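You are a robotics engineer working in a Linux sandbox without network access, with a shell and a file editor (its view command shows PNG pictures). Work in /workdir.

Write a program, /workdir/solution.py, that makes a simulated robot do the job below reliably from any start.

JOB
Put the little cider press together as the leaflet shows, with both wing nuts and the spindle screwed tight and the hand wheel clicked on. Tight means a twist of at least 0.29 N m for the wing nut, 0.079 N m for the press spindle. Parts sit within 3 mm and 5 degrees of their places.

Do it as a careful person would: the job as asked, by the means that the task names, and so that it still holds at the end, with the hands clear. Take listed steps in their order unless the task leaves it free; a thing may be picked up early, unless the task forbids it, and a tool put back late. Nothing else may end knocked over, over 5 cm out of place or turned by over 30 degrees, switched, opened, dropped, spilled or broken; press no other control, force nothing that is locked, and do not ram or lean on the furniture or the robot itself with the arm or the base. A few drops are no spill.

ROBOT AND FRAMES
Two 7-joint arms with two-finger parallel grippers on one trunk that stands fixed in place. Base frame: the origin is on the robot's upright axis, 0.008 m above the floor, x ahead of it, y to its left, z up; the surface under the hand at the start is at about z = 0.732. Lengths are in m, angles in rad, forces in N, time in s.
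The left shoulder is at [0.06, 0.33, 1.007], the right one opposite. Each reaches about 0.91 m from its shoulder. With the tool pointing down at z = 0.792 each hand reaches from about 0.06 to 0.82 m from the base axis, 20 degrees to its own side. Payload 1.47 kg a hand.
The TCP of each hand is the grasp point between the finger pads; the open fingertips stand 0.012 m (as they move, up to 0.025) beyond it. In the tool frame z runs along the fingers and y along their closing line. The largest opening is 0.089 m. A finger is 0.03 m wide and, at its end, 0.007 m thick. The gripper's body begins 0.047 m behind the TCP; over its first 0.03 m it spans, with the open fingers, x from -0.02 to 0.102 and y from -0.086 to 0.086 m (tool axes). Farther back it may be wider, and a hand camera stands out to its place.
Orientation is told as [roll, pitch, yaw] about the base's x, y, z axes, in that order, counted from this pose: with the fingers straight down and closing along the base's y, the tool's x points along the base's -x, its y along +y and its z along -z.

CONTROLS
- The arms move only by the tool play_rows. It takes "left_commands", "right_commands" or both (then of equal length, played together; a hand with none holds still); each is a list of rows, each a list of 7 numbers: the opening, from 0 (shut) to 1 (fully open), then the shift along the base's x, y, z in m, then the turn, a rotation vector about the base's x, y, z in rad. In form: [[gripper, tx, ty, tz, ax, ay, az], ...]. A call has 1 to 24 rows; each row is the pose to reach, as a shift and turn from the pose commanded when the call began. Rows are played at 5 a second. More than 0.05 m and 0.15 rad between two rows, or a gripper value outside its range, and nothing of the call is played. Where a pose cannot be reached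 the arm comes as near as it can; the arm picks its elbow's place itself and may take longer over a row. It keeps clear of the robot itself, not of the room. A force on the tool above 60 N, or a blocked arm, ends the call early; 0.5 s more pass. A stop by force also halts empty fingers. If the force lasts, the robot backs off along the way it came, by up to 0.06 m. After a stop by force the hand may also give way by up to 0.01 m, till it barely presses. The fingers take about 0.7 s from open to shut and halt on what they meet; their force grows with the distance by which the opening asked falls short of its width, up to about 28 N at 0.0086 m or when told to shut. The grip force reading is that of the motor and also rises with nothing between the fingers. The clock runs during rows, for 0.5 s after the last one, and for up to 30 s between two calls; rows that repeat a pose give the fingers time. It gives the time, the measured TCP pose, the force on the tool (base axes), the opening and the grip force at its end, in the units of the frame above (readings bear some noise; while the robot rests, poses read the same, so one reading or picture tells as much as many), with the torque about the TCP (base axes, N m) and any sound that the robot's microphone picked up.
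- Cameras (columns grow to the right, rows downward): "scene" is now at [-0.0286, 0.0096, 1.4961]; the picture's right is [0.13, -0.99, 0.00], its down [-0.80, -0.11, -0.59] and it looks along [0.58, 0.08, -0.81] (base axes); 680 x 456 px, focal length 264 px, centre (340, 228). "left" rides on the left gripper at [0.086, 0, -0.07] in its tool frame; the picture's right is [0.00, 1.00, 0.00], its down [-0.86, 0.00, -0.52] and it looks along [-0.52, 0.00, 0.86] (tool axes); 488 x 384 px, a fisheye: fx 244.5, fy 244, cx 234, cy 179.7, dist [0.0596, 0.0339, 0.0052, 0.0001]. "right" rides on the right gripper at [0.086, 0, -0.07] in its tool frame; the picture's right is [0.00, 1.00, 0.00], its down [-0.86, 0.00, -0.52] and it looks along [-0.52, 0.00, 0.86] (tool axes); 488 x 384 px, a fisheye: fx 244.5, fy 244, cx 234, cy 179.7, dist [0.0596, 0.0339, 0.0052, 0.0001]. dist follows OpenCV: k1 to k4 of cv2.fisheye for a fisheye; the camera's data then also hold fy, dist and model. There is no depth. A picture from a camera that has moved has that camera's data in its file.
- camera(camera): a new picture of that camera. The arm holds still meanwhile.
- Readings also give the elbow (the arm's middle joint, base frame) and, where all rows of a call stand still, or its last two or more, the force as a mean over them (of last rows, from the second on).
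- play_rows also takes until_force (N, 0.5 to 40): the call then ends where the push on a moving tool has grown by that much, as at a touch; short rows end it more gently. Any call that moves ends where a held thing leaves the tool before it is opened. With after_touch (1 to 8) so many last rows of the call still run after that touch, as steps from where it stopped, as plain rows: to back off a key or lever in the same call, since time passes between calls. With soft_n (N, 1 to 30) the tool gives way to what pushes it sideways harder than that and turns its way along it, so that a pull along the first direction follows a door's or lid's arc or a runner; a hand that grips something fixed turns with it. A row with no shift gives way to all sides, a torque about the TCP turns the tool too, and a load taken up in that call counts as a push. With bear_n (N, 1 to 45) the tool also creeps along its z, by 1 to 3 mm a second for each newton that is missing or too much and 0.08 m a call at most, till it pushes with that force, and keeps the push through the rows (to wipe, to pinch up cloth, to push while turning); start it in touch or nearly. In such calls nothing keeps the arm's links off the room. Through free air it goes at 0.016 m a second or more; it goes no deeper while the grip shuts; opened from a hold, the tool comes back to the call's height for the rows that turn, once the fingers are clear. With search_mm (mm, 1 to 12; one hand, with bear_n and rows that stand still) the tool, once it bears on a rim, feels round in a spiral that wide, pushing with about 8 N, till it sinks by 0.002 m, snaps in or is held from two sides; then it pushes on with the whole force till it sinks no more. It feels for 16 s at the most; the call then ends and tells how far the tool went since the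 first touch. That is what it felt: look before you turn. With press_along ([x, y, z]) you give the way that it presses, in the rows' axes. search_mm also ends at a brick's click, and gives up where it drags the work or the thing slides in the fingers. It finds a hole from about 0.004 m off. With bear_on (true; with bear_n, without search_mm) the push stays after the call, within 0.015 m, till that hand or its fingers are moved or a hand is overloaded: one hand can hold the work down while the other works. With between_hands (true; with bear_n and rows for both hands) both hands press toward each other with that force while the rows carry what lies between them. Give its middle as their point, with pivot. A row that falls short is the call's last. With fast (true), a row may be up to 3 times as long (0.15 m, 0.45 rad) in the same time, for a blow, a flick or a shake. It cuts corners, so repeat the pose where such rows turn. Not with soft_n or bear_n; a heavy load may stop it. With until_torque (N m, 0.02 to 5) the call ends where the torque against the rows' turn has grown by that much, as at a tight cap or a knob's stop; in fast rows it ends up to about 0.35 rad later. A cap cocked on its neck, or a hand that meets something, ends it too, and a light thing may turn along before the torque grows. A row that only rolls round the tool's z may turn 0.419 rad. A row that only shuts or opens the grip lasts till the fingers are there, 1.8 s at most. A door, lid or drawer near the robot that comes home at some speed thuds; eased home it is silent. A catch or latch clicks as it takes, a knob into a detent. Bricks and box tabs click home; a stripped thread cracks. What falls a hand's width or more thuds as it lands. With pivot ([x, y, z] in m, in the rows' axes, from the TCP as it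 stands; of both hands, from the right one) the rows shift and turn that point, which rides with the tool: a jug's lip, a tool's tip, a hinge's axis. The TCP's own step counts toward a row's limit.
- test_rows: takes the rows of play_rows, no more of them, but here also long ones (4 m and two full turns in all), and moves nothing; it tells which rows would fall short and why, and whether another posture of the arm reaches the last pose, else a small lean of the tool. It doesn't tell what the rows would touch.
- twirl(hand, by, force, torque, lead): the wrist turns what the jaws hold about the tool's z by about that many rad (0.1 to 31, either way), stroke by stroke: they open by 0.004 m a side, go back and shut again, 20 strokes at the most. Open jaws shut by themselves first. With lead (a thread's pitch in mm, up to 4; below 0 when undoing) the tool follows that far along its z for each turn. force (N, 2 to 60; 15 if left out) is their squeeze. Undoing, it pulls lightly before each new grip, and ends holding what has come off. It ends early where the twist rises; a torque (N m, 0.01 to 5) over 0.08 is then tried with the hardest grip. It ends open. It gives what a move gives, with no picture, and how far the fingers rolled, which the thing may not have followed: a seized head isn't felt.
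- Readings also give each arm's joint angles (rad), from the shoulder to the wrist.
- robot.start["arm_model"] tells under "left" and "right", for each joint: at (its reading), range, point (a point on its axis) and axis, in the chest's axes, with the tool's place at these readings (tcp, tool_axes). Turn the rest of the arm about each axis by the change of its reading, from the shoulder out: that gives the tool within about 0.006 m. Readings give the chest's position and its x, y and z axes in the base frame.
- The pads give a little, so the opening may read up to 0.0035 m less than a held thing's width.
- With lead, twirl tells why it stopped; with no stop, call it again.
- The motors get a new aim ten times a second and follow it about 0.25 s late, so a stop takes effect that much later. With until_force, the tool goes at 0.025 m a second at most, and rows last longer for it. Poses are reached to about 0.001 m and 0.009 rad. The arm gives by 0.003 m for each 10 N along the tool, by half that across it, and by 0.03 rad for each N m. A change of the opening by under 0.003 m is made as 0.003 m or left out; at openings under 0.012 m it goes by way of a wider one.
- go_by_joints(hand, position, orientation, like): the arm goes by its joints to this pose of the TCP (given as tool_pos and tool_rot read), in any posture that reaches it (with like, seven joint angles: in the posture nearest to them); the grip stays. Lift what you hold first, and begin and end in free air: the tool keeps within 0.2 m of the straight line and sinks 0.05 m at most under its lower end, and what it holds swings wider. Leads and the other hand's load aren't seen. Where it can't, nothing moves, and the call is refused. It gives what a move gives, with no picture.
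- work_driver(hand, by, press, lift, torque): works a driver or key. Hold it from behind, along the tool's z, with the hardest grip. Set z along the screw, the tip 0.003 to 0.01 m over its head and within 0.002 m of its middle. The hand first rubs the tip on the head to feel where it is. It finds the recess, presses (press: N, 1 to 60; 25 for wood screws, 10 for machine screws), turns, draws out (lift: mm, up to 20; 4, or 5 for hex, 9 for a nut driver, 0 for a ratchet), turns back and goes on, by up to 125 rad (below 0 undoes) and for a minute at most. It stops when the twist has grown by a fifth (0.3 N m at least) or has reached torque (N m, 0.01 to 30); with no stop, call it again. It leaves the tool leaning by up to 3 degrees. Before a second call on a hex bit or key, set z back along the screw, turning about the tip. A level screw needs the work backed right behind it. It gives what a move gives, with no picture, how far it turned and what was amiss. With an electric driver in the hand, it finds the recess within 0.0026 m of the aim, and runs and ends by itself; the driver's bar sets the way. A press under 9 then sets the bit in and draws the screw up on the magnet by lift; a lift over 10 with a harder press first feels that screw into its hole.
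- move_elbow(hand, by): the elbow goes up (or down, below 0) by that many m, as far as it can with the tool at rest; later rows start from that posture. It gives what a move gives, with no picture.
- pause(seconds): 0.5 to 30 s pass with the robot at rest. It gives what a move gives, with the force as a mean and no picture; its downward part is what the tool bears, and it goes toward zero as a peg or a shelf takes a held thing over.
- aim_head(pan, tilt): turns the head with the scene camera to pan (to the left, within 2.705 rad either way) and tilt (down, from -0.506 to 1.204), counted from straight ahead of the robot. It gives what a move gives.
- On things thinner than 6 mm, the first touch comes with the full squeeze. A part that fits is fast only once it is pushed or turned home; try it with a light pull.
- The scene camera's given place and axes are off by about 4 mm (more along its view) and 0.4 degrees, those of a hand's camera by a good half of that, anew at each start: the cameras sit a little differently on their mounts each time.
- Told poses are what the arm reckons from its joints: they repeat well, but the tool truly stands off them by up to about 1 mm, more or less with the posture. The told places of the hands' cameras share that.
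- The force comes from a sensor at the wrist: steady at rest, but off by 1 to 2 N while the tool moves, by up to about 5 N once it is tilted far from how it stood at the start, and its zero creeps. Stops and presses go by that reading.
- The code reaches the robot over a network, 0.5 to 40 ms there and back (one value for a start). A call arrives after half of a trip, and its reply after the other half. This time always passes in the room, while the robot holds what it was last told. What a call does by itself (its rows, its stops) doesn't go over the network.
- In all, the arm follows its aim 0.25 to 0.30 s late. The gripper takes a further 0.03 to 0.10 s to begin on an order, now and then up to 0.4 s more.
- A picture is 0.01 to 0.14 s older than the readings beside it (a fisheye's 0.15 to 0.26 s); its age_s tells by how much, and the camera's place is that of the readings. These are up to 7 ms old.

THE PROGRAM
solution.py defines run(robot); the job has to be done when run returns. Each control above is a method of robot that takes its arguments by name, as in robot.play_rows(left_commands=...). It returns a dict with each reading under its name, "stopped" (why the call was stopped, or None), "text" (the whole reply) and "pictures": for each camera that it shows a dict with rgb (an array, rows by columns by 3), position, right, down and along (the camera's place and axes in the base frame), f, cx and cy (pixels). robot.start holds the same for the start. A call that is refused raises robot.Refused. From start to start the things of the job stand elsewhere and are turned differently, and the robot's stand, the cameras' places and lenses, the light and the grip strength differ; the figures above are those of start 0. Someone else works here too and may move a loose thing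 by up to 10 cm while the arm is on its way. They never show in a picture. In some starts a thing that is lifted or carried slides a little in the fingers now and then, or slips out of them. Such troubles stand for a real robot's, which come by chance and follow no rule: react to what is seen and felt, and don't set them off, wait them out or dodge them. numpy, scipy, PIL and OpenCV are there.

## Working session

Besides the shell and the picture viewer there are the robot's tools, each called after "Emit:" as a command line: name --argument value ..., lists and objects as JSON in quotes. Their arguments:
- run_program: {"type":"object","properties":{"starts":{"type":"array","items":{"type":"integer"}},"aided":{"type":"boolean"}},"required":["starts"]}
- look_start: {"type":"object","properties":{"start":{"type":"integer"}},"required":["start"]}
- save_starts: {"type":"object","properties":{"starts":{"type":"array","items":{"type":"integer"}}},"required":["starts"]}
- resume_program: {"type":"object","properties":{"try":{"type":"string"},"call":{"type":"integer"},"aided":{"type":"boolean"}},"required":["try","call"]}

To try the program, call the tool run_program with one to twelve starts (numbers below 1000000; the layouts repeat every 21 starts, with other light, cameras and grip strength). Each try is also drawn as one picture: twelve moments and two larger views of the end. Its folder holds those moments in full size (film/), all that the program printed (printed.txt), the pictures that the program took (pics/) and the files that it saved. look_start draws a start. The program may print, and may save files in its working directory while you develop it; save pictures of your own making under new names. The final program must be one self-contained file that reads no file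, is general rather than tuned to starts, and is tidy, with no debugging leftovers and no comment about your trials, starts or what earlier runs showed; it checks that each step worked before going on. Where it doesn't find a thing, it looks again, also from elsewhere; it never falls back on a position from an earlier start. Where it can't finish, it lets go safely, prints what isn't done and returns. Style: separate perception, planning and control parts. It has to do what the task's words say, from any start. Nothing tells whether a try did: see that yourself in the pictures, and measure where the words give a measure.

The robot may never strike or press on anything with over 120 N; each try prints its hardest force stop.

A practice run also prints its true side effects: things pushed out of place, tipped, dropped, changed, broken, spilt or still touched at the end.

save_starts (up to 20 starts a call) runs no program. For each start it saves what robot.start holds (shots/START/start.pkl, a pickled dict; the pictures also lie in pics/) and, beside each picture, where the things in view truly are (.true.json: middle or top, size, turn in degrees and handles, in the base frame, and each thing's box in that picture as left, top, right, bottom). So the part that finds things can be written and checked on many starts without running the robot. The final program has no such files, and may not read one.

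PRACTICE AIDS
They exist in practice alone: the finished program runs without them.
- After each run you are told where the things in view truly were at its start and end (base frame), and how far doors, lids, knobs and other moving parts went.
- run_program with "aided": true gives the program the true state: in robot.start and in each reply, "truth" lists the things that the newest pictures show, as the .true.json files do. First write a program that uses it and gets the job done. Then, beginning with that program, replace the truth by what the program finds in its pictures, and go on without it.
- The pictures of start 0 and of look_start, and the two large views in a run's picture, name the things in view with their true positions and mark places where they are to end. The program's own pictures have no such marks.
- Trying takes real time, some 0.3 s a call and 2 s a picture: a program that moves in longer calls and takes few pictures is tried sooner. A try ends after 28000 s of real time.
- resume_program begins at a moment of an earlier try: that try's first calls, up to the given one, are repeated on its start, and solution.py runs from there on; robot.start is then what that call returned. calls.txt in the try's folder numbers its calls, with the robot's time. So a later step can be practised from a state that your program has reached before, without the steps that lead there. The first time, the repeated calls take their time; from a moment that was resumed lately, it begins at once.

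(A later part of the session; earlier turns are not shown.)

```bash
cd /workdir && ls && wc -l src/*.py && cat src/66_grasps.py
```

```text
dev
pics
runs
shots
solution.py
src
start0
tmp
   156 src/10_geometry.py
   151 src/20_shapes.py
   141 src/30_models.py
   135 src/35_kinds.py
    84 src/40_view.py
    90 src/45_fit.py
   230 src/50_search.py
   143 src/52_hunt.py
    95 src/60_kinematics.py
   140 src/62_routes.py
   119 src/64_layout.py
   374 src/66_grasps.py
   126 src/70_control.py
   340 src/72_hand.py
   122 src/78_lookout.py
   263 src/80_job.py
  2709 total
class Grasp:
    """A way to take a part: the tool's pose, the width between the pads, and the openings before and after.

    The pads may close further than that width by its slack. A scraping grasp holds the part with the
    very ends of the fingers, which have to touch the table for it.
    """

    def __init__(self, tool, width, opening, cost=0.0, release=None, slack=4 * MM, scraping=False):
        self.tool, self.width, self.opening, self.cost = tool, width, opening, cost
        self.release, self.slack, self.scraping = release or opening, slack, scraping


def pinch(point, yaw, lean, width, drop, offset=0.0):
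    """The tool pose at which the pads close on the point, their lowest corner drop below it."""
    sin, cos = abs(math.sin(lean)), math.cos(lean)
    inset = min(0.015, 1.5 * drop / (cos + 1.5 * sin))
    depth = (drop - inset * sin) / cos
    return tool_pose(point, yaw, lean) @ shift(np.sign(lean) * (0.015 - inset) + offset, 0, depth - fingertip(width))


AROUND = np.arange(24) * PI / 12


def round_grasps(frame, height, width, drops, leans):
    return [Grasp(frame @ pinch((0, 0, height), yaw, lean, width, drop), width, width + 0.018,
                  abs(lean) + 100 * (drops[0] - drop))
            for yaw in AROUND for lean in leans for drop in drops]


def stave_grasps(frame):
    return [Grasp(frame @ pinch((0, 0, 0.092), yaw, lean, STAVE_THICKNESS, 0.014, offset), STAVE_THICKNESS, 0.024,
                  0.8 * abs(lean) + 30 * abs(offset), release=0.016)
            for yaw in (PI / 2, -PI / 2) for lean in (-0.2, -0.1, 0, 0.1, 0.2, 0.3, 0.4)
            for offset in np.array([-12, -8, -4, -2, 0, 2, 4, 8, 12]) * MM]


def hoop_grasps(frame, radius, width):
    return [Grasp(frame @ around @ pinch((radius, 0, 0.016), yaw, 0, width, 0.008), width, 0.034, release=0.026)
            for around in turns(12) for yaw in (PI / 2, -PI / 2)]


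def beam_grasps(frame):
    return [Grasp(frame @ pinch((x, 0, 0.012), yaw, lean, BEAM_WIDTH, drop), BEAM_WIDTH, opening,
                  2 * abs(lean) + 100 * (0.0105 - drop) + 20 * (0.048 - opening) + 100 * abs(x))
            for x in (0, -0.037, 0.037) for yaw in (0, PI) for lean in (0, 0.15, 0.3)
            for drop in (0.0105, 0.007) for opening in (0.048, 0.038)]


LEANS = (-0.45, -0.3, -0.15, 0, 0.15, 0.3, 0.45, 0.6, 0.75, 0.9)


def lying_grasps(point, direction, width, drops, openings):
    """Grasps of a lying part, the fingers closing level and square to the direction."""
    return [Grasp(pinch(point, heading(direction) + side, lean, width, drop, offset), width, opening,
                  0.5 * abs(lean) + 100 * (drops[0] - drop) + 50 * abs(offset) + 40 * (openings[0] - opening))
            for side in (0, PI) for lean in LEANS
            for drop in drops for opening in openings for offset in ((0, -8 * MM, 8 * MM) if lean == 0 else (0,))]


def nut_grasps(frame, shallow):
    """A nut is held by both wing tips; if one of them is down, that takes a shallow grasp."""
    dip, width = abs(frame[2, 0]) * NUT_SPAN / 2, NUT_SPAN * norm(frame[:2, 0])
    tips, across = carry(frame, (0, 0, 0.017)) - dip * Z, np.cross(frame[:3, 0], Z)
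    if dip < 3 * MM:
        drops = [0.012, 0.008] if frame[2, 2] > 0.9 else [0.0078, 0.005] if shallow else [0.0078]
        return lying_grasps(tips, across, width, drops, [0.06, 0.054])
    return [Grasp(pinch(tips, heading(across) + side, 0, width, 0), width, 0.052, slack=2.5 * MM, scraping=True)
            for side in (0, PI) if shallow]


def rough_grasps(thing, risk):
    """Grasps from all sides that close on whatever lies between the pads, up to a risk that it gets away.

    That risk grows where the pads don't meet the part opposite each other, or only with their rims.
    """
    skin, middle, options = carry(thing.frame, thing.shape.skin), thing.middle, []
    first = heading(np.cross(thing.frame[:3, 2], Z) if thing.tilt > 0.3 else thing.frame[:3, 0])
    full, tip = min(middle[2] - skin[:, 2].min(), 0.016), fingertip(0.03)
    offsets = [offset for offset in (0, -0.008, 0.008, -0.025, 0.025) if abs(offset) < 0.4 * np.ptp(skin, axis=0).max()]
    for yaw, lean, drop, offset in itertools.product(first + AROUND, LEANS, (full - MM, full / 2, full / 5), offsets):
        tool = pinch(middle - offset * bearing(yaw), yaw, lean, 0.03, drop)
        local = carry(inverse(tool), skin)
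        between = local[(np.abs(local[:, 0]) < 0.014) & (local[:, 2] < tip - 2 * MM)]
        inner = between[(np.abs(between[:, 0]) < 0.009) & (between[:, 2] < tip - 4.5 * MM)]
        if len(inner) < 8:
            continue
        low, high = between[:, 1].min(), between[:, 1].max()
        one, other = between[between[:, 1] < low + MM], between[between[:, 1] > high - MM]
        width = 2 * MM * round((high - low) / (2 * MM))
        skew = np.linalg.norm(one[:, None, ::2] - other[:, ::2], axis=2).min() / max(width, MM)
        doubt = max(skew, 300 * (high - low - np.ptp(inner[:, 1])))
        if width < 0.06 and doubt < risk:
            tool = tool @ shift(0, (low + high) / 2, tip - fingertip(width))
            cost = 3 * doubt + 0.3 * abs(lean) + 100 * (full - drop) + 20 * abs(offset)
            options += [Grasp(tool, width, width + play, cost + 40 * (0.014 - play), slack=width - 3 * MM)
                        for play in (0.014, 0.008)]
    return options


def grasps(thing, shallow=False):
    """The ways to take a part so that it sits exactly in the fingers; shallow ones are good for a short way only."""
    frame = thing.frame
    if thing.name == "plate":
        return round_grasps(frame, 0.014, 0.016, [0.007], [0, 0.25])
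    if thing.name == "ram":
        return round_grasps(frame, 0.105, 0.025, [0.018], [0, 0.2, 0.4])
    if thing.name == "wheel":
        return round_grasps(frame, 0.011, 2 * WHEEL_RADIUS, [0.0095, 0.006], [0, 0.25, 0.5, 0.7])
    if thing.name == "hoop":
        return hoop_grasps(frame, 0.074, HOOP_SKIRT) if thing.inverted else hoop_grasps(frame, 0.0685, 0.016)
    if thing.name == "spindle" and thing.tilt < 0.3:
        return round_grasps(frame, 0.012, 0.0288, [0.0105], [1.15, 1.3, 1.45])
    if thing.name == "spindle":
        return lying_grasps(carry(frame, (0, 0, 0.008)), frame[:3, 2], 0.0288, [0.0125, 0.009, 0.004], [0.046, 0.038])
    if thing.name == "nut":
        return nut_grasps(frame, shallow)
    return beam_grasps(frame) if thing.name == "beam" else stave_grasps(frame)


HOVER, APPROACH, STANDOFF = 0.04, 0.012, 0.12
IMPOSSIBLE = -math.inf


def ranked(scores):
    """The numbers of the options that are possible, the best first."""
    return [number for number in np.argsort(-scores) if scores[number] > IMPOSSIBLE]


def load_points(opening, shape=None, hold=None):
    """Points all over the hand and what it holds, in the tool frame."""
    points = hand_points(round(opening, 3))
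    return points if shape is None else np.vstack([points, carry(hold, np.vstack([shape.points, *shape.hulls]))])


def grasp_room(relief, tools, openings):
    """The gap that the hand leaves at each tool pose, with the opening that belongs to it."""
    room = np.zeros(len(tools))
    for opening in set(openings):
        chosen = np.array(openings) == opening
        room[chosen] = relief.room(np.array(tools)[chosen], load_points(opening), -0.4 * MM)
    return room


def wrist_at_risk(relief, tools):
    """Tells for each tool pose whether the wrist may brush something, wherever the elbow happens to swing it."""
    ring = np.array([radius * bearing(angle) - height * Z for angle in AROUND
                     for radius, height in ((0.076, 0.2), (0.105, 0.215), (0.12, 0.245), (0.125, 0.28))])
    return relief.room(tools, ring) < 0.015


def rate(room, ease):
    """How good a tool pose is that leaves the given gap and lets the arm work with the given ease."""
    score = 1.5 * np.sqrt(np.clip(room / 0.0075, 0, 1)) + 2 * np.minimum(ease, 0.45)
    return np.where((room >= 0) & (ease > 0), score, IMPOSSIBLE)


class Transfer:
    """A plan to take a part with a grasp and to bring it to a place."""

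    def __init__(self, grasp, place):
        self.grasp, self.place = grasp, place


def rate_grasps(layout, kinematics, thing, options):
    tools, relief = np.reshape([grasp.tool for grasp in options], (-1, 4, 4)), layout.relief()
    room = np.minimum(grasp_room(relief, tools, [grasp.opening for grasp in options]),
                      grasp_room(layout.relief([thing]), tools, [grasp.width for grasp in options]))
    ease = np.minimum(kinematics.ease(tools), kinematics.ease([raised(tool, HOVER + 0.02) for tool in tools]))
    return rate(room, ease) - 0.6 * wrist_at_risk(relief, tools) - [grasp.cost for grasp in options]


def rate_places(relief, kinematics, tools, openings, depth):
    """Rates tool poses at which a part is let go; the camera should look down on the work."""
    tools, openings = np.array(tools), np.array(openings)
    ease, room = kinematics.ease(tools), np.full(len(tools), -1.0)
    lifted = [raised(tool, depth + 0.03) for tool in tools[ease > 0]]
    ease[ease > 0] = np.minimum(ease[ease > 0], kinematics.ease(lifted))
    room[ease > 0] = grasp_room(relief, tools[ease > 0], list(openings[ease > 0]))
    return rate(room, ease) + 1.5 * np.minimum(tools[:, 2, 0] - tools[:, 2, 2], 1.0)


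def plan_transfer(layout, kinematics, thing, options, places, depth):
    """The best way for an arm to take the part and bring it to one of the places, lowering it by depth, or None."""
    scores = rate_grasps(layout, kinematics, thing, options)
    pairs = list(itertools.product(ranked(scores)[:70], places))
    if not pairs:
        return None
    relief, to_part = layout.relief([thing]), inverse(thing.frame)
    tools = [place @ to_part @ options[i].tool for i, place in pairs]
    totals = rate_places(relief, kinematics, tools, [options[i].release for i, _ in pairs], depth)
    totals += [scores[i] - 0.1 * norm(difference(thing.frame, place)[3:]) for i, place in pairs]
    for best in ranked(totals)[:12]:
        number, place = pairs[best]
        start, goal = raised(options[number].tool, HOVER), raised(tools[best], depth + APPROACH)
        points = load_points(options[number].width, thing.shape, inverse(options[number].tool) @ thing.frame)
        try:
            plan_route(kinematics, relief, start, kinematics.roll_at(start), goal, points)
        except Trouble:
            continue
        return Transfer(options[number], place)
    return None


def meeting_places(shoulder):
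    """Poses high between the arms at which a part's underside faces away from the shoulder's side."""
    return [shift(0.48, 0, 1.14) @ turn(X, -np.sign(shoulder[1]) * PI / 2) @ around for around in turns(12)]


def plan_handover(kinematics, thing, other_hand):
    """The best grasp of a part in the air that keeps clear of the points of the hand that holds it."""
    options, tree = grasps(thing), KDTree(other_hand)
    tools = np.array([grasp.tool for grasp in options])
    ease = np.minimum(kinematics.ease(tools), kinematics.ease(tools @ shift(z=-STANDOFF)))
    room = [tree.query(carry(grasp.tool, load_points(grasp.width)), distance_upper_bound=0.02)[0].min()
            for grasp in options]
    scores = rate(np.array(room) - 5 * MM, ease) - [grasp.cost for grasp in options]
    if not ranked(scores):
        raise Trouble(f"the {thing.name} cannot be handed over")
    return options[int(np.argmax(scores))]


def plan_turning(kinematics, home, thread):
    """The best upright tool pose for screwing a part down to its home, and its score."""
    centre = home[:3, 3] + Z * (thread.height + fingertip(0.024))
    tools = [tool_pose(centre, heading((home @ around)[:3, 0])) for around in turns(thread.count)]
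    angles, ease = kinematics.postures(tools)
    unwound = np.abs(kinematics.roll_sense * angles[:, 6] + 1.9)
    scores = np.where(ease > 0, np.minimum(ease, 0.5) - 0.1 * unwound, IMPOSSIBLE)
    return tools[int(np.argmax(scores))], scores.max()


def plan_righting(layout, kinematics, stave):
    """A loose grasp around a stave's top, and around the hoop if that is on, which stands the stave up; or None."""
    hooped = any(part.name == "hoop" for part in layout.mounted)
    middle, width, opening = (0.0027, 0.0175, 0.038) if hooped else (0, 0.012, 0.034)
    options = list(itertools.product((PI / 2, -PI / 2), np.arange(-0.4, 0.55, 0.05), (0, -3 * MM, 3 * MM)))
    tools = [layout.pan @ stave.seat.frame @ pinch((middle, 0, 0.094), yaw, lean, width, 0.01, offset)
             for yaw, lean, offset in options]
    scores = rate_places(layout.relief(), kinematics, tools, [opening] * len(tools), 0.01)
    best = int(np.argmax(scores - [2 * abs(lean) + 100 * abs(offset) for _, lean, offset in options]))
    return Grasp(tools[best], width, opening) if scores[best] > IMPOSSIBLE else None


def footprint(shape, frame):
    """The convex outline of a shape from above."""
    return cv2.convexHull(carry(frame, np.vstack(shape.hulls))[:, :2].astype(np.float32))


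def gap(outline, other):
    """The distance between two convex outlines; zero if they overlap."""
    if cv2.intersectConvexConvex(outline, other)[0] > 0:
        return 0.0
    return min(abs(cv2.pointPolygonTest(a, tuple(map(float, corner)), True))
               for a, b in ((outline, other), (other, outline)) for corner in b[:, 0])


def neighbours(layout, thing):
    """The loose parts close to the thing, the closest first."""
    outline = footprint(thing.shape, thing.frame)
    gaps = {other: gap(outline, footprint(other.shape, other.frame))
            for other in layout.things if other.name in PARTS and other is not thing and not other.lost}
    return [other for other in sorted(gaps, key=gaps.get) if gaps[other] < 0.06]


def ways_to_move(thing):
    """Sets of grasps, each with the pose over the table in which to let the thing go; the best come first."""
    axis, tipping = thing.frame[:3, 2], thing.kind.tipping
    level = bearing(heading(axis))

    def resting(direction):
        frame = aligned(pose(axes=thing.frame[:3, :3]), direction)
        return raised(frame, -lowest(frame, thing.shape.skin))

    rests = [thing.kind.rest]
    if tipping:
        rests = [resting(Z + math.tan(share * tipping) * level) for share in (0, 0.4, 0.7, 1)]
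    makeshifts = [resting(level if abs(axis[2]) < 0.7 else axis * Z), resting(axis)]
    exact = grasps(thing, shallow=True)
    yield from itertools.product([exact], rests)
    yield from itertools.product([rough_grasps(thing, 0.35)], rests)
    yield from itertools.product([exact, rough_grasps(thing, 2.0)], makeshifts)


def spare_places(layout, thing, rest, keep_clear, shoulder):
    """Free places near an arm where the part can rest in that way, clear of the given outlines as well.

    A lying part's top must not point at the shoulder, for the wrist could not turn so as to take it up again.
    """
    sign = np.sign(shoulder[1])
    outlines = [footprint(*item) for item in layout.placed([thing])] + list(keep_clear)
    spots = [shift(x, sign * y, layout.table) for x in np.arange(0.33, 0.7, 0.03) for y in np.arange(0.12, 0.56, 0.03)]
    spots.sort(key=lambda spot: norm(spot[:2, 3] - (0.47, sign * 0.33)))
    places = []
    for border, spot, around in itertools.product((0.05, 0.03, 0.012), spots, turns(8)):
        place = spot @ around @ rest
        outline = footprint(thing.shape, place)
        (near, right), (_, left) = outline[:, 0].min(0), outline[:, 0].max(0)
        if (near > 0.28 and right > -0.48 and left < 0.64 and place[:2, 2] @ unit(shoulder[:2] - spot[:2, 3]) < 0.8
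                and all(gap(outline, other) > border for other in outlines)):
            places.append(place)
        if len(places) >= 24:
            break
    return places


def viewpoints(layout, kinematics, now, target, distance, count, variety=0.5):
    """Tool poses from which the hand's camera sees the target well, each from another side."""
    sight = carry(turn(Y, -0.42), Z * distance) + (0.086, 0, -0.07)
    options = np.array([tool_pose(target, yaw, lean) @ pose(-sight - Z * extra)
                        for yaw in AROUND for lean in (0.0, 0.2, 0.4, 0.6, 0.8) for extra in (0, 0.04, 0.08, 0.14)])
    eyes = options[:, :3, :3] @ (0.086, 0, -0.07) + options[:, :3, 3] - target
    points = np.vstack([load_points(opening) for opening in (0, FULL_OPENING / 2, FULL_OPENING)])
    relief = layout.relief()
    scores = rate(relief.room(options, points, 0.025) - 0.015, kinematics.ease(options))
    scores += 2 * unit(eyes)[:, 2] - 3 * wrist_at_risk(relief, options)
    scores += 0.3 * options[:, :3, 1] @ now[:3, 1] - 3 * np.linalg.norm(eyes, axis=1) / distance
    chosen = []
    while len(chosen) < count and scores.max() > IMPOSSIBLE:
        best = int(np.argmax(scores))
        chosen.append(options[best])
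        scores -= 1.5 * np.exp(-np.sum((unit(eyes) - unit(eyes[best])) ** 2, 1) / 0.45 ** 2)
        scores -= variety * np.exp(-np.sum((options[:, :3, 1] - options[best, :3, 1]) ** 2, 1))
    return chosen


def search_points(layout, last):
    """Where to look for a part that was last at a point: on whatever stands there, and then farther and farther off."""
    low = layout.table + 0.03
    top = layout.relief().heights(last + [0.02 * bearing(angle) for angle in AROUND]).max()
    grid = [np.array([x, y, low]) for x in (0.34, 0.56, 0.78) for y in (-0.44, -0.2, 0.04, 0.28, 0.52)]
    below = [np.array([*last[:2], height]) for height in ([top, low] if low + 0.07 < top < last[2] + 0.02 else [low])]
    return below + sorted(grid, key=lambda point: norm(point - last))


def plan_pan_place(layout, shoulders):
    """Where to draw the pan so that both arms reach all of it; also its track and the parts that lie in it."""
    now, shape = layout.pan, layout.press()
    outlines = [(thing, footprint(thing.shape, thing.frame)) for thing in layout.things]
    here, best = footprint(shape, now), None
    spots = [now[:2, 3], *itertools.product(np.arange(0.44, 0.6, 0.015), np.arange(-0.075, 0.1, 0.015))]
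    for spot in spots:
        place = pose((*spot, now[2, 3]), now[:3, :3])
        way = norm(place[:3, 3] - now[:3, 3])
        there, soon = footprint(shape, place), footprint(shape, moved(now, (place - now)[:3, 3] * 0.2))
        track, leaving = cv2.convexHull(np.vstack([here, there])), cv2.convexHull(np.vstack([soon, there]))
        posts = carry(place, [(-POST_OFFSET, 0, 0), (POST_OFFSET, 0, 0)])[:, :2]
        blockers = [thing for thing, outline in outlines
                    if way > 0 and gap(leaving, outline) < min(0.012, gap(here, outline) + MM)
                    or thing.name in PARTS and np.linalg.norm(posts - thing.position[:2], axis=1).min() < 0.1]
        stretch = max(norm(place[:2, 3] - shoulder[:2]) for shoulder in shoulders)
        cost = (12 * max(0.0, stretch - 0.56) + way + 0.25 * (way > 0)
                + sum(0.6 if thing.name in PARTS else 20 for thing in blockers))
        if best is None or cost < best[0]:
            best = cost, place, track, blockers
    return best[1:]


def plan_drag(layout, kinematics, place):
    """The first and last tool pose for drawing the pan by its ring with shut fingers, and a score."""
    start, end = layout.pan[:3, 3], place[:3, 3]
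    ahead = unit(end - start)
    angles = list(itertools.product(AROUND, (0.0, 0.2)))
    firsts = [pinch(start + 0.02 * ahead + Z * RING_TOP, yaw, lean, 0, 0.013) for yaw, lean in angles]
    lasts = [moved(first, end - start + 0.022 * ahead) for first in firsts]
    points, lifted = load_points(0), [raised(tool, 0.12) for tool in firsts]
    room = np.minimum(layout.relief().room(firsts, points), layout.relief(press=False).room(lasts, points))
    ease = np.min([kinematics.ease(tools) for tools in (firsts, lasts, lifted)], axis=0)
    scores = rate(room, ease) + [abs(bearing(yaw) @ ahead) - 2 * lean for yaw, lean in angles]
    for best in ranked(scores)[:12]:
        if kinematics.follows(straight(firsts[best], lasts[best]), kinematics.roll_at(firsts[best])):
            return scores[best], firsts[best], lasts[best]
    return IMPOSSIBLE, None, None
```

```bash
cd /workdir && cat src/72_hand.py src/35_kinds.py
```

```text
class Hand(Arm):
    """An arm that knows the table, and what it holds."""

    def __init__(self, robot, side, readings, layout):
        super().__init__(robot, side, readings)
        self.layout = layout
        self.load = None
        self.grasp = None
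        self.taken_from = None
        self.first_hold = None
        self.held_width = 0.0
        sign = 1 if side == "left" else -1
        self.parking = tool_pose((0.33, sign * 0.56, 1.06), PI + sign * 0.7)
        self.junction = tool_pose((0.42, sign * 0.3, 1.1), PI)

    def points(self):
        if self.load is None:
            return load_points(self.asked)
        return load_points(self.grasp.width, self.load.shape, self.load.frame)

    def play(self, poses, **options):
        reply = super().play(poses, **options)
        if self.load is not None and (self.opening < self.held_width / 2 or "left the tool" in str(reply["stopped"])):
            thing, self.load = self.load, None
            thing.frame, thing.lost, thing.fallen = self.pose @ thing.frame, True, True
            self.layout.things.append(thing)
            raise Trouble(f"the {thing.name} has slipped out of the fingers")
        return reply

    def is_near(self, goal):
        twist = difference(self.pose, goal)
        return norm(twist[:3]) < 5 * MM and norm(twist[3:]) < 0.04

    def height_over(self, goal):
        return self.pose[2, 3] - goal[2, 3]

    def route(self, goal):
        """A free way to the goal, if need be by way of the junction."""
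        plan = functools.partial(plan_route, self.kinematics, self.layout.relief(), points=self.points())
        try:
            return plan(self.pose, self.roll, goal)
        except Shortfall:
            roll = self.kinematics.roll_at(self.junction)
            return plan(self.pose, self.roll, self.junction) + plan(self.junction, roll, goal)

    def follow(self, path, **options):
        """Runs through poses that should be free."""
        reply = self.play(path, **options)
        if reply["stopped"] or norm(self.force) > 15:
            raise Surprise(f"the {self.side} hand met something on its way")

    def travel(self, goal, opening=None):
        """Goes to the goal clear of everything, feeling its way once it is down among the loose things."""
        if opening is not None:
            self.asked = min(self.asked, opening)
        points, lofty = self.points(), self.layout.table + CRUISE - 0.02
        if abs(self.joints[2]) > 0.45:
            path = self.route(goal)
            for index in np.nonzero(self.layout.relief().room(path, points, 0.035) > 17 * MM)[0]:
                if lowest(path[index], points) > lofty:
                    self.follow(path[:index + 1] + [path[index]])
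                    with contextlib.suppress(Trouble):
                        self.raise_elbow()
                    break
        for _ in range(3):
            path = self.route(goal)
            brisk = list(path)
            while len(brisk) > 1 and above(brisk[-2], goal) and lowest(brisk[-1], points) < lofty:
                brisk.pop()
            self.follow(brisk + brisk[-1:])
            if len(brisk) < len(path) and self.is_near(brisk[-1]):
                self.follow(straight(self.pose, goal, 0.02), until_force=7)
            if self.is_near(goal):
                break
        else:
            self.kinematics.dead_ends.append(goal)
            raise Shortfall(f"the {self.side} arm falls short")
        if opening is not None and opening > self.asked:
            self.grip(opening)

    def rise(self, height, step=0.02, way=Z):
        goal = moved(self.pose, height * way)
        self.play(straight(self.pose, goal, step) + [goal])

    def lower(self, goal, force, beyond=0.0, step=2.5 * MM):
        """Feels its way down to the goal, or so far beyond it, and returns how far above the goal it stopped."""
        self.move(raised(goal, -beyond), step, until_force=force)
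        return self.height_over(goal)

    def park(self):
        if not self.is_near(self.parking):
            self.travel(self.parking)

    def look_at(self, target, distance, count, variety=0.5):
        """Pictures of the target from several sides."""
        views = []
        for goal in viewpoints(self.layout, self.kinematics, self.pose, target, distance, count + 2, variety):
            if len(views) < count:
                with contextlib.suppress(Shortfall):
                    self.travel(goal, None if self.load else FULL_OPENING)
                    views.append(self.look())
        if not views:
            raise Shortfall(f"the {self.side} camera finds no place to look from")
        return views

    def can_reach(self, goal):
        try:
            return bool(self.route(goal))
        except Shortfall:
            return False

    def pick(self, thing, grasp):
        """Takes the thing, after a last look from right above."""
        self.travel(raised(grasp.tool, HOVER), grasp.opening)
        thing.doubtful = True
        shape = thing.shape.amid(thing.frame, self.layout.around(thing))
        view = self.look()
        fit = fit_resting([view], thing.kind, thing.frame, 1.5 * MM, (6, 4, 3, 2, 1.5), shape)
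        if fit.support < 0.25:
            thing.lost = True
            raise Trouble(f"the {thing.name} is not where it was")
        goal = level_change(thing.frame, fit.frame) @ grasp.tool
        thing.frame = fit.frame
        self.settle_at(raised(goal, HOVER - 0.012), tolerance=0.8 * MM)
        if self.lower(goal, 5) > 2 * MM:
            raise Surprise(f"the fingers met something on their way to the {thing.name}")
        if grasp.scraping:
            swing = fingertip(grasp.width) - fingertip(grasp.opening)
            goal = raised(goal, self.lower(goal, 2, 8 * MM, MM) + swing - 0.6 * MM)
        self.settle_at(goal, tolerance=0.9 * MM)
        if not -grasp.slack < self.grip(grasp.width - 4 * MM if grasp.scraping else 0) - grasp.width < 4 * MM:
            if thing.name == "hoop":
                thing.inverted = abs(self.opening - HOOP_SKIRT) < 2 * MM
            thing.lost = not thing.inverted
            self.grip(grasp.opening)
            raise Trouble(f"the fingers did not get hold of the {thing.name}")
        thing.colour = colour_of(view, thing.shape, thing.frame)
        self.layout.things.remove(thing)
        self.taken_from = thing.frame
        self.note_hold(thing, grasp, shift(y=-(inverse(self.pose) @ goal)[1, 3]) @ inverse(self.pose) @ thing.frame)
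        self.rise(HOVER - 0.01)

    def note_hold(self, thing, grasp, hold):
        """Notes the thing as the load; its frame is then its pose in the tool's axes."""
        self.load, self.grasp, self.held_width = thing, grasp, self.opening
        self.first_hold = thing.frame = hold

    def take_over(self, giver):
        """Takes the other hand's load from below, and from then on counts that side as its top."""
        thing = giver.load
        over = Thing(thing.kind, giver.pose @ thing.frame @ thing.kind.flip)
        grasp = plan_handover(self.kinematics, over, carry(giver.pose, load_points(giver.grasp.width)))
        self.travel(grasp.tool @ shift(z=-STANDOFF), grasp.opening)
        if self.move(grasp.tool, 0.01, until_force=5)["stopped"] or abs(self.grip(0) - grasp.width) > 4 * MM:
            self.draw_back(grasp.opening)
            raise Trouble(f"the {self.side} hand did not get hold of the {thing.name}")
        giver.load, self.taken_from, thing.inverted = None, giver.taken_from, False
        self.note_hold(thing, grasp, inverse(self.pose) @ over.frame)
        giver.draw_back(giver.grasp.opening)

    def draw_back(self, opening):
        self.grip(opening)
        self.move(self.pose @ shift(z=-STANDOFF), 0.02)

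    def release(self):
        """Lets go of the load, slides up and away along the pads and returns it at the pose where it was left."""
        thing, self.load = self.load, None
        thing.frame = self.pose @ thing.frame
        self.layout.things.append(thing)
        self.grip(self.grasp.release)
        across = self.pose[:3, 1]
        self.rise(HOVER, way=unit(Z - across[2] * across))
        return thing

    def check_hold(self):
        """Looks how the load now sits in the fingers, and returns the picture."""
        view = self.look()
        fit = fit_held(view, self.load.shape, self.first_hold)
        swung = fit_swung(view, self.load.shape, self.first_hold) if fit.support < 0.35 else fit
        if swung.support > max(0.46, fit.support + 0.2):
            self.load.frame = self.first_hold = swung.frame
        elif fit.support > 0.25:
            self.load.frame = fit.frame
        return view

    def set_down(self, place):
        """Lowers the load until it touches; a scraping grasp bears no touch, and lets go just before."""
        self.travel(raised(place @ inverse(self.load.frame), 0.02))
        self.check_hold()
        goal = place @ inverse(self.load.frame)
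        if self.grasp.scraping:
            self.lower(raised(goal, 2.5 * MM), 3)
        elif self.lower(goal, 4, 8 * MM) > 3 * MM:
            self.lower(goal, 6, 8 * MM)
        thing = self.release()
        thing.frame = raised(thing.frame, place[2, 3] - thing.position[2])
        thing.tip_upright()
        thing.lost = abs(self.held_width - self.grasp.width) > 4 * MM

    def insert(self, seat, place):
        """Guides the load into its seat; place is the pose on the pan at which it is to be let go."""
        layout, enough = self.layout, min(seat.depth / 2, 7.5 * MM)
        self.travel(raised(layout.pan @ place @ inverse(self.load.frame), seat.depth + APPROACH))
        for attempt in range(4):
            view = self.check_hold()
            layout.follow_pan([view], (self.load.shape, view.tool @ self.load.frame))
            goal = layout.pan @ place @ inverse(self.load.frame)
            if norm(difference(self.pose, goal)[3:]) > 0.2:
                raise Trouble(f"the {self.load.name} has turned in the fingers")
            self.settle_at(raised(goal, seat.depth + 4 * MM), self.load.position)
            unloaded = self.force
            rim = max(enough, seat.depth - seat.fall - 8.5 * MM)
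            entered = self.feel_in(goal, rim, seat.beyond, 2.4 * MM if attempt % 2 else 1.3 * MM)
            if self.height_over(goal) > enough + seat.fall and (entered or attempt > 1):
                self.rest(8, bear_n=10, search_mm=4, press_along=[0, 0, -1])
            if -4.5 * MM < self.height_over(goal) <= enough + seat.fall:
                if self.height_over(goal) > enough:
                    self.settle_at(raised(goal, self.height_over(goal) + 1.5 * MM))
                return self.centre(place) if seat.roomy else self.ease_off(unloaded)
            self.rise(seat.depth + APPROACH - self.height_over(goal), 0.01)
        self.load.inverted = seat is WHEEL_SEAT
        raise Trouble(f"the {self.load.name} does not go in")

    def feel_in(self, goal, rim, beyond, radius):
        """Lowers the tool toward the goal and tells whether it got below the rim, a height over the goal.

        Where the load catches, it is lifted a little and tried again around that spot, at the radius.
        """
        unloaded = self.force
        self.lower(goal, 5, beyond, 1.5 * MM)
        pushed = heading(self.force - unloaded)
        for sixth in (0, 1, -1, 2, -2, 3):
            if self.height_over(goal) > rim:
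                aim = moved(goal, radius * bearing(pushed + sixth * PI / 3))
                self.settle_at(raised(aim, self.height_over(goal) + 3 * MM), self.load.position)
                self.lower(aim, 5, beyond, 1.5 * MM)
        return self.height_over(goal) <= rim

    def centre(self, place):
        """Looks how far the load, down in its seat, is off its place on the pan, and shifts it there."""
        layout, load = self.layout, self.load
        for _ in range(3):
            view = self.look()
            layout.follow_pan([view], (load.shape, view.tool @ load.frame))
            home = layout.pan @ place
            shape = load.shape.amid(home, layout.around(load, home[:3, 3]))
            fit = fit_resting([view], load.kind, home, 2 * MM, shape=shape)
            goal = moved(self.pose, (home - fit.frame)[:3, 3] * (1, 1, 0))
            if fit.support < 0.3 or norm(goal - self.pose) < 0.7 * MM:
                break
            self.settle_at(raised(goal, 2 * MM), load.position)
            self.settle_at(goal, load.position)

    def drag_pan(self, first, last, place):
        """Draws the pan to the place with shut fingers inside its ring, from the first tool pose to the last."""
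        self.travel(first, 0)
        stopped = self.move(last, 2.5 * MM, bear_n=3)["stopped"]
        self.layout.pan = moved(place, (self.pose - last)[:3, 3] * (1, 1, 0))
        self.move(moved(self.pose, (0 if stopped else 0.02) * unit(first[:3, 3] - last[:3, 3]) + 0.004 * Z), 0.01)
        if stopped:
            raise Surprise("the pan did not slide all the way")

    def enclose(self, grasp):
        """Closes the fingers to the grasp's width for a moment."""
        self.travel(raised(grasp.tool, HOVER - 0.012), grasp.opening)
        if self.lower(grasp.tool, 3) < 2 * MM:
            self.settle_at(grasp.tool)
            for opening in (grasp.width + 0.012, grasp.width + 0.005, grasp.width, grasp.width + 0.008):
                self.grip(opening)
        self.rise(HOVER)

    def screw_tight(self, part, tool):
        """Screws the part, which stands under the tool pose, home by half turns until it is tight."""
        thread = THREADS[part.name]
        if self.lower(tool, 4) > 2 * MM:
            raise Trouble(f"the fingers do not get down around the {part.name}")
        self.settle_at(tool)
        for _ in range(24):
            if self.roll_left < 1.5:
                self.wind_back(tool[:3, 3])
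            zero = self.torque[2]
            self.grip(thread.gap)
            reply = self.twist(min(PI, self.roll_left - 1.0), MM, until_torque=thread.onset)
            tight = bool(reply["stopped"]) and self.tighten(thread, zero)
            self.grip(thread.opening)
            if tight:
                return self.rise(HOVER)
            self.wind_back(tool[:3, 3])
        raise Trouble(f"the {part.name} does not get tight")

    def tighten(self, thread, zero):
        """Grips firmly, turns on in small steps and tells whether the part then takes the thread's full twist.

        If the twist stalls, the press may be turning on the table, and the hand bears down to stop that.
        """
        if thread.lag:
            self.twist(-thread.lag, hold=1)
            self.grip(0)
        twists, spare = [], thread.spare
        while len(twists) < 40 and self.roll_left > 0.03:
            stalled = sum(twists[:len(twists) + spare - thread.spare]) > 7 * thread.twist
            self.twist(0.024, hold=2, **({"bear_n": 8} if stalled else {}))
            twists.append(self.torque[2] - zero)
            steady = sum(twists[-4:]) / 4
            if steady >= thread.twist or spare < thread.spare:
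                spare -= 1
            if spare < 0 or twists[-1] > thread.twist + 0.3:
                return True
            if len(twists) >= 10 and steady < thread.onset / 2:
                break
        return False

    def wind_back(self, centre):
        """Turns the open hand back by half a turn, if the wrist has the room for it, and centres it anew."""
        change = np.array([0, 0, centre[2] - self.pose[2, 3], 0, 0, PI * (self.roll_left + PI < 2 * ROLL_LIMIT)])
        self.play([nudged(self.pose, change * min(row / 11, 1)) for row in range(1, 13)], fast=True)
        self.settle_at(tool_pose(centre, tilt_and_yaw(self.pose)[1]), tolerance=MM)

    def has_clicked(self):
        return "snap" in self.sounds or "click" in self.sounds

    def press_on(self, top, forces):
        """Presses down on a point with shut fingers, harder and harder until a click is heard.

        The arm bends sideways as it pushes, so each push is shifted to take off the side load of the last.
        """
        tools = [tool_pose(top + Z * fingertip(0), yaw) for yaw in AROUND]
        lifted = [raised(tool, 0.01) for tool in tools]
        scores = rate_places(self.layout.relief(), self.kinematics, lifted, [0] * len(tools), 0)
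        tool = tools[int(np.argmax(scores - [norm(difference(self.pose, tool)[3:]) for tool in tools]))]
        self.travel(raised(tool, 0.02), 0)
        self.lower(tool, 3, 0.01)
        self.sounds, unloaded, relief = "", self.force, np.zeros(3)
        for force in forces:
            if not self.has_clicked():
                self.play([moved(self.pose, relief * np.clip((row - 2) / 4, 0, 1)) for row in range(12)], bear_n=force)
                relief += 0.22 * MM * (self.force - unloaded) * (1, 1, 0)
        self.rise(HOVER)


class Kind:
    """One sort of thing as it rests on a level surface.

    rest is its pose over that surface, and levels are the heights of the edges that mark it from
    above. These look the same after a turn by period (0 if it is round), and twins are the changes
    of pose that they hardly tell apart. A small part may also lie on the board or, with one of its
    slants, against it; its tint weighs red, green and blue so that it stands out against wood.
    After a fall the thing may also lie on its other faces. Let go at a tilt of up to tipping, it
    comes to stand upright. It is best looked at from its distance, and flip turns it upside down.
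    """

    def __init__(self, name, shape, levels, period, rest=SAME, tint=None, twins=(SAME,), slants=(SAME,), faces=(),
                 tipping=0.0):
        self.name, self.shape, self.levels, self.period, self.rest = name, shape, levels, period, rest
        self.tint, self.twins, self.slants, self.faces, self.tipping = tint, twins, slants, faces, tipping
        self.distance = 0.19 if tint else 0.26
        self.flip = shift(z=levels[0]) @ turn(Y, PI)


def turns(count, period=2 * PI):
    return [turn(Z, period * i / count) for i in range(count)]


LYING = turn(Y, PI / 2) @ turn(Z, PI / 2)
STEEL, BRASS = (-1.0, 0.0, 1.0), (-0.4, 1.4, -1.0)
KINDS = {kind.name: kind for kind in [
    Kind("pan", PAN, [RING_TOP], PI / 6, twins=turns(6, PI)),
    Kind("leaflet", LEAFLET, [0.004], 2 * PI),
    Kind("rack", FULL_RACK, [0.03, 0.11], PI),
    Kind("board", BOARD, [BOARD_HEIGHT, BLOCK_TOP], 2 * PI),
    Kind("stave", STAVE, [STAVE_LENGTH], PI, faces=[turn(Y, PI / 2), LYING]),
    Kind("hoop", HOOP, [HOOP_HEIGHT], 0, tipping=1.0),
    Kind("ram", RAM, [0.02, RAM_HEIGHT], 0, faces=[turn(Y, 1.7)], tipping=0.7),
    Kind("plate", PLATE, [0.005, PLATE_HEIGHT], 0, tipping=1.0),
    Kind("beam", BEAM, [BEAM_HEIGHT], PI, faces=[turn(X, PI / 2)], tipping=0.92),
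    Kind("wheel", WHEEL, [WHEEL_HEIGHT], 0, tint=STEEL, faces=[LYING], tipping=0.9),
    Kind("spindle", SPINDLE, [0.016], 2 * PI, shift(z=COLLAR_RADIUS) @ LYING, STEEL,
         [SAME, shift(z=COLLAR_HEIGHT) @ turn(Y, PI)], [turn(X, pitch) for pitch in (-0.5, -0.25, 0, 0.25, 0.5)]),
    Kind("nut", NUT, [0.011], 2 * PI, shift(z=0.009) @ LYING, BRASS,
         slants=[turn(X, pitch) @ turn(Z, roll) for pitch in (-0.3, 0, 0.3, 0.55) for roll in (-0.3, 0, 0.3)],
         faces=[SAME, LYING @ turn(X, 0.55)], tipping=0.55)]}


PARTS = ("plate", "hoop", "ram", "beam", "nut", "spindle", "wheel")
BASKET = ("stave", "hoop", "ram")


class Thing:
    """A thing at a pose. It is doubtful until it has been seen from close by, and lost if it is not there.

    Its finds are the points at which searches for it have ended. A part that has fallen may be
    inverted; pictures do not show that, so its pose takes whichever side is up for its top.
    """

    def __init__(self, kind, frame, shape=None):
        self.kind, self.frame, self.shape = kind, frame, shape or kind.shape
        self.doubtful, self.lost, self.fallen, self.inverted = kind.name in PARTS, False, False, False
        self.seat, self.colour, self.finds = None, None, []

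    @property
    def name(self):
        return self.kind.name

    @property
    def position(self):
        return self.frame[:3, 3]

    @property
    def middle(self):
        return carry(self.frame, self.shape.middle)

    @property
    def tilt(self):
        return angle_between(self.frame[:3, 2], Z)

    def tip_upright(self):
        """Takes a thing that was let go at a slight tilt to have tipped upright about its lowest point."""
        if self.tilt < 1.2 * self.kind.tipping:
            foot = pose(min(carry(self.frame, self.shape.skin), key=lambda point: point[2]), self.frame[:3, :3])
            self.frame = aligned(foot, Z) @ inverse(foot) @ self.frame

    def seen_at(self, frame):
        self.frame = frame @ self.kind.flip if self.name == "stave" and frame[2, 2] < 0 else frame
        self.doubtful = self.lost = False


class Seat:
    """Where a part comes to rest on the pan, and in how many turns about its axis it may.

    The hand guides it in by depth and feels on by beyond, or stops short if that is negative, as where a
    thread would jerk a held part. If the fingers get no further, it may be let go higher by its fall.
    It counts as seated if it then seems off by no more than aside, high and tilt. Faults are changes
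    of pose by which it is apt to be off. A roomy seat does not centre the part by itself.
    """

    def __init__(self, name, frame, count, depth, beyond=8 * MM, fall=0.0, aside=4.5 * MM, high=3.5 * MM,
                 tilt=0.06, faults=(), roomy=False):
        self.name, self.frame, self.depth, self.beyond, self.fall = name, frame, depth, beyond, fall
        self.aside, self.high, self.tilt, self.faults, self.roomy = aside, high, tilt, faults, roomy
        self.places = [frame @ around for around in turns(count)]


class Thread:
    """How a part is screwed home.

    It has count grips all round, for fingertips at the height above the beam. The fingers clear it at
    the opening and drive it at the gap, where it trails them by the angle lag. A twist over onset shows
    that it has run down; it is then turned on until it takes the full twist, and by spare steps more.
    """

    def __init__(self, count, height, opening, gap, lag, onset, twist, spare):
        self.count, self.height, self.opening, self.gap, self.lag = count, height, opening, gap, lag
        self.onset, self.twist, self.spare = onset, twist, spare


BEAM_TOP = SHOULDER + BEAM_HEIGHT
LEANING = [turn(Y, lean) for lean in (-0.08, -0.04, 0.04, 0.08)]
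COCKED = [shift(z=0.008) @ turn(around[:3, 0], 0.1) for around in turns(6)]
SHOVED = [shift(*0.005 * around[:3, 0]) for around in turns(6)]
ASLANT = [shift(z=-THREAD_LENGTH) @ turn(around[:3, 0], 0.12) @ shift(z=THREAD_LENGTH) for around in turns(8)]
PLATE_SEAT = Seat("plate", shift(z=PAN_FLOOR + MM), 8, 0.015, aside=2.2 * MM, faults=COCKED, roomy=True)
STAVE_SEATS = [Seat("stave", SLOTS[k], 2, 0.016, aside=6 * MM, high=8 * MM, tilt=0.125, faults=LEANING)
               for k in (0, 11, 5, 6, 1, 10, 4, 7, 2, 9, 3, 8)]
HOOP_SEAT = Seat("hoop", flat(Z * 0.112, PI / 12), 12, 0.018, fall=0.006, high=4 * MM, faults=COCKED + SHOVED)
RAM_SEAT = Seat("ram", shift(z=0.036), 12, 0.098, aside=2.2 * MM, roomy=True)
BEAM_SEAT = Seat("beam", shift(z=SHOULDER), 2, POST_TOP - SHOULDER)
NUT_SEATS = [Seat("nut", shift(x, 0, POST_TOP - 0.006), 24, 0.006, tilt=0.125) for x in (-POST_OFFSET, POST_OFFSET)]
SPINDLE_SEAT = Seat("spindle", shift(z=BEAM_TOP + 0.009), 24, 0.022, beyond=-6 * MM, fall=0.006, aside=5.5 * MM,
                    tilt=0.18, faults=[shift(z=-0.009), *ASLANT])
WHEEL_SEAT = Seat("wheel", shift(z=BEAM_TOP + COLLAR_HEIGHT), 12, 0.014)
SEATS = [PLATE_SEAT, *STAVE_SEATS, HOOP_SEAT, RAM_SEAT, BEAM_SEAT, *NUT_SEATS, SPINDLE_SEAT, WHEEL_SEAT]
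THREADS = {"nut": Thread(2, 0.0155, 0.07, 0.024, 0.52, 0.15, 0.38, 5),
           "spindle": Thread(24, 0.004, 0.05, 0.0, 0.0, 0.08, 0.21, 1)}
```

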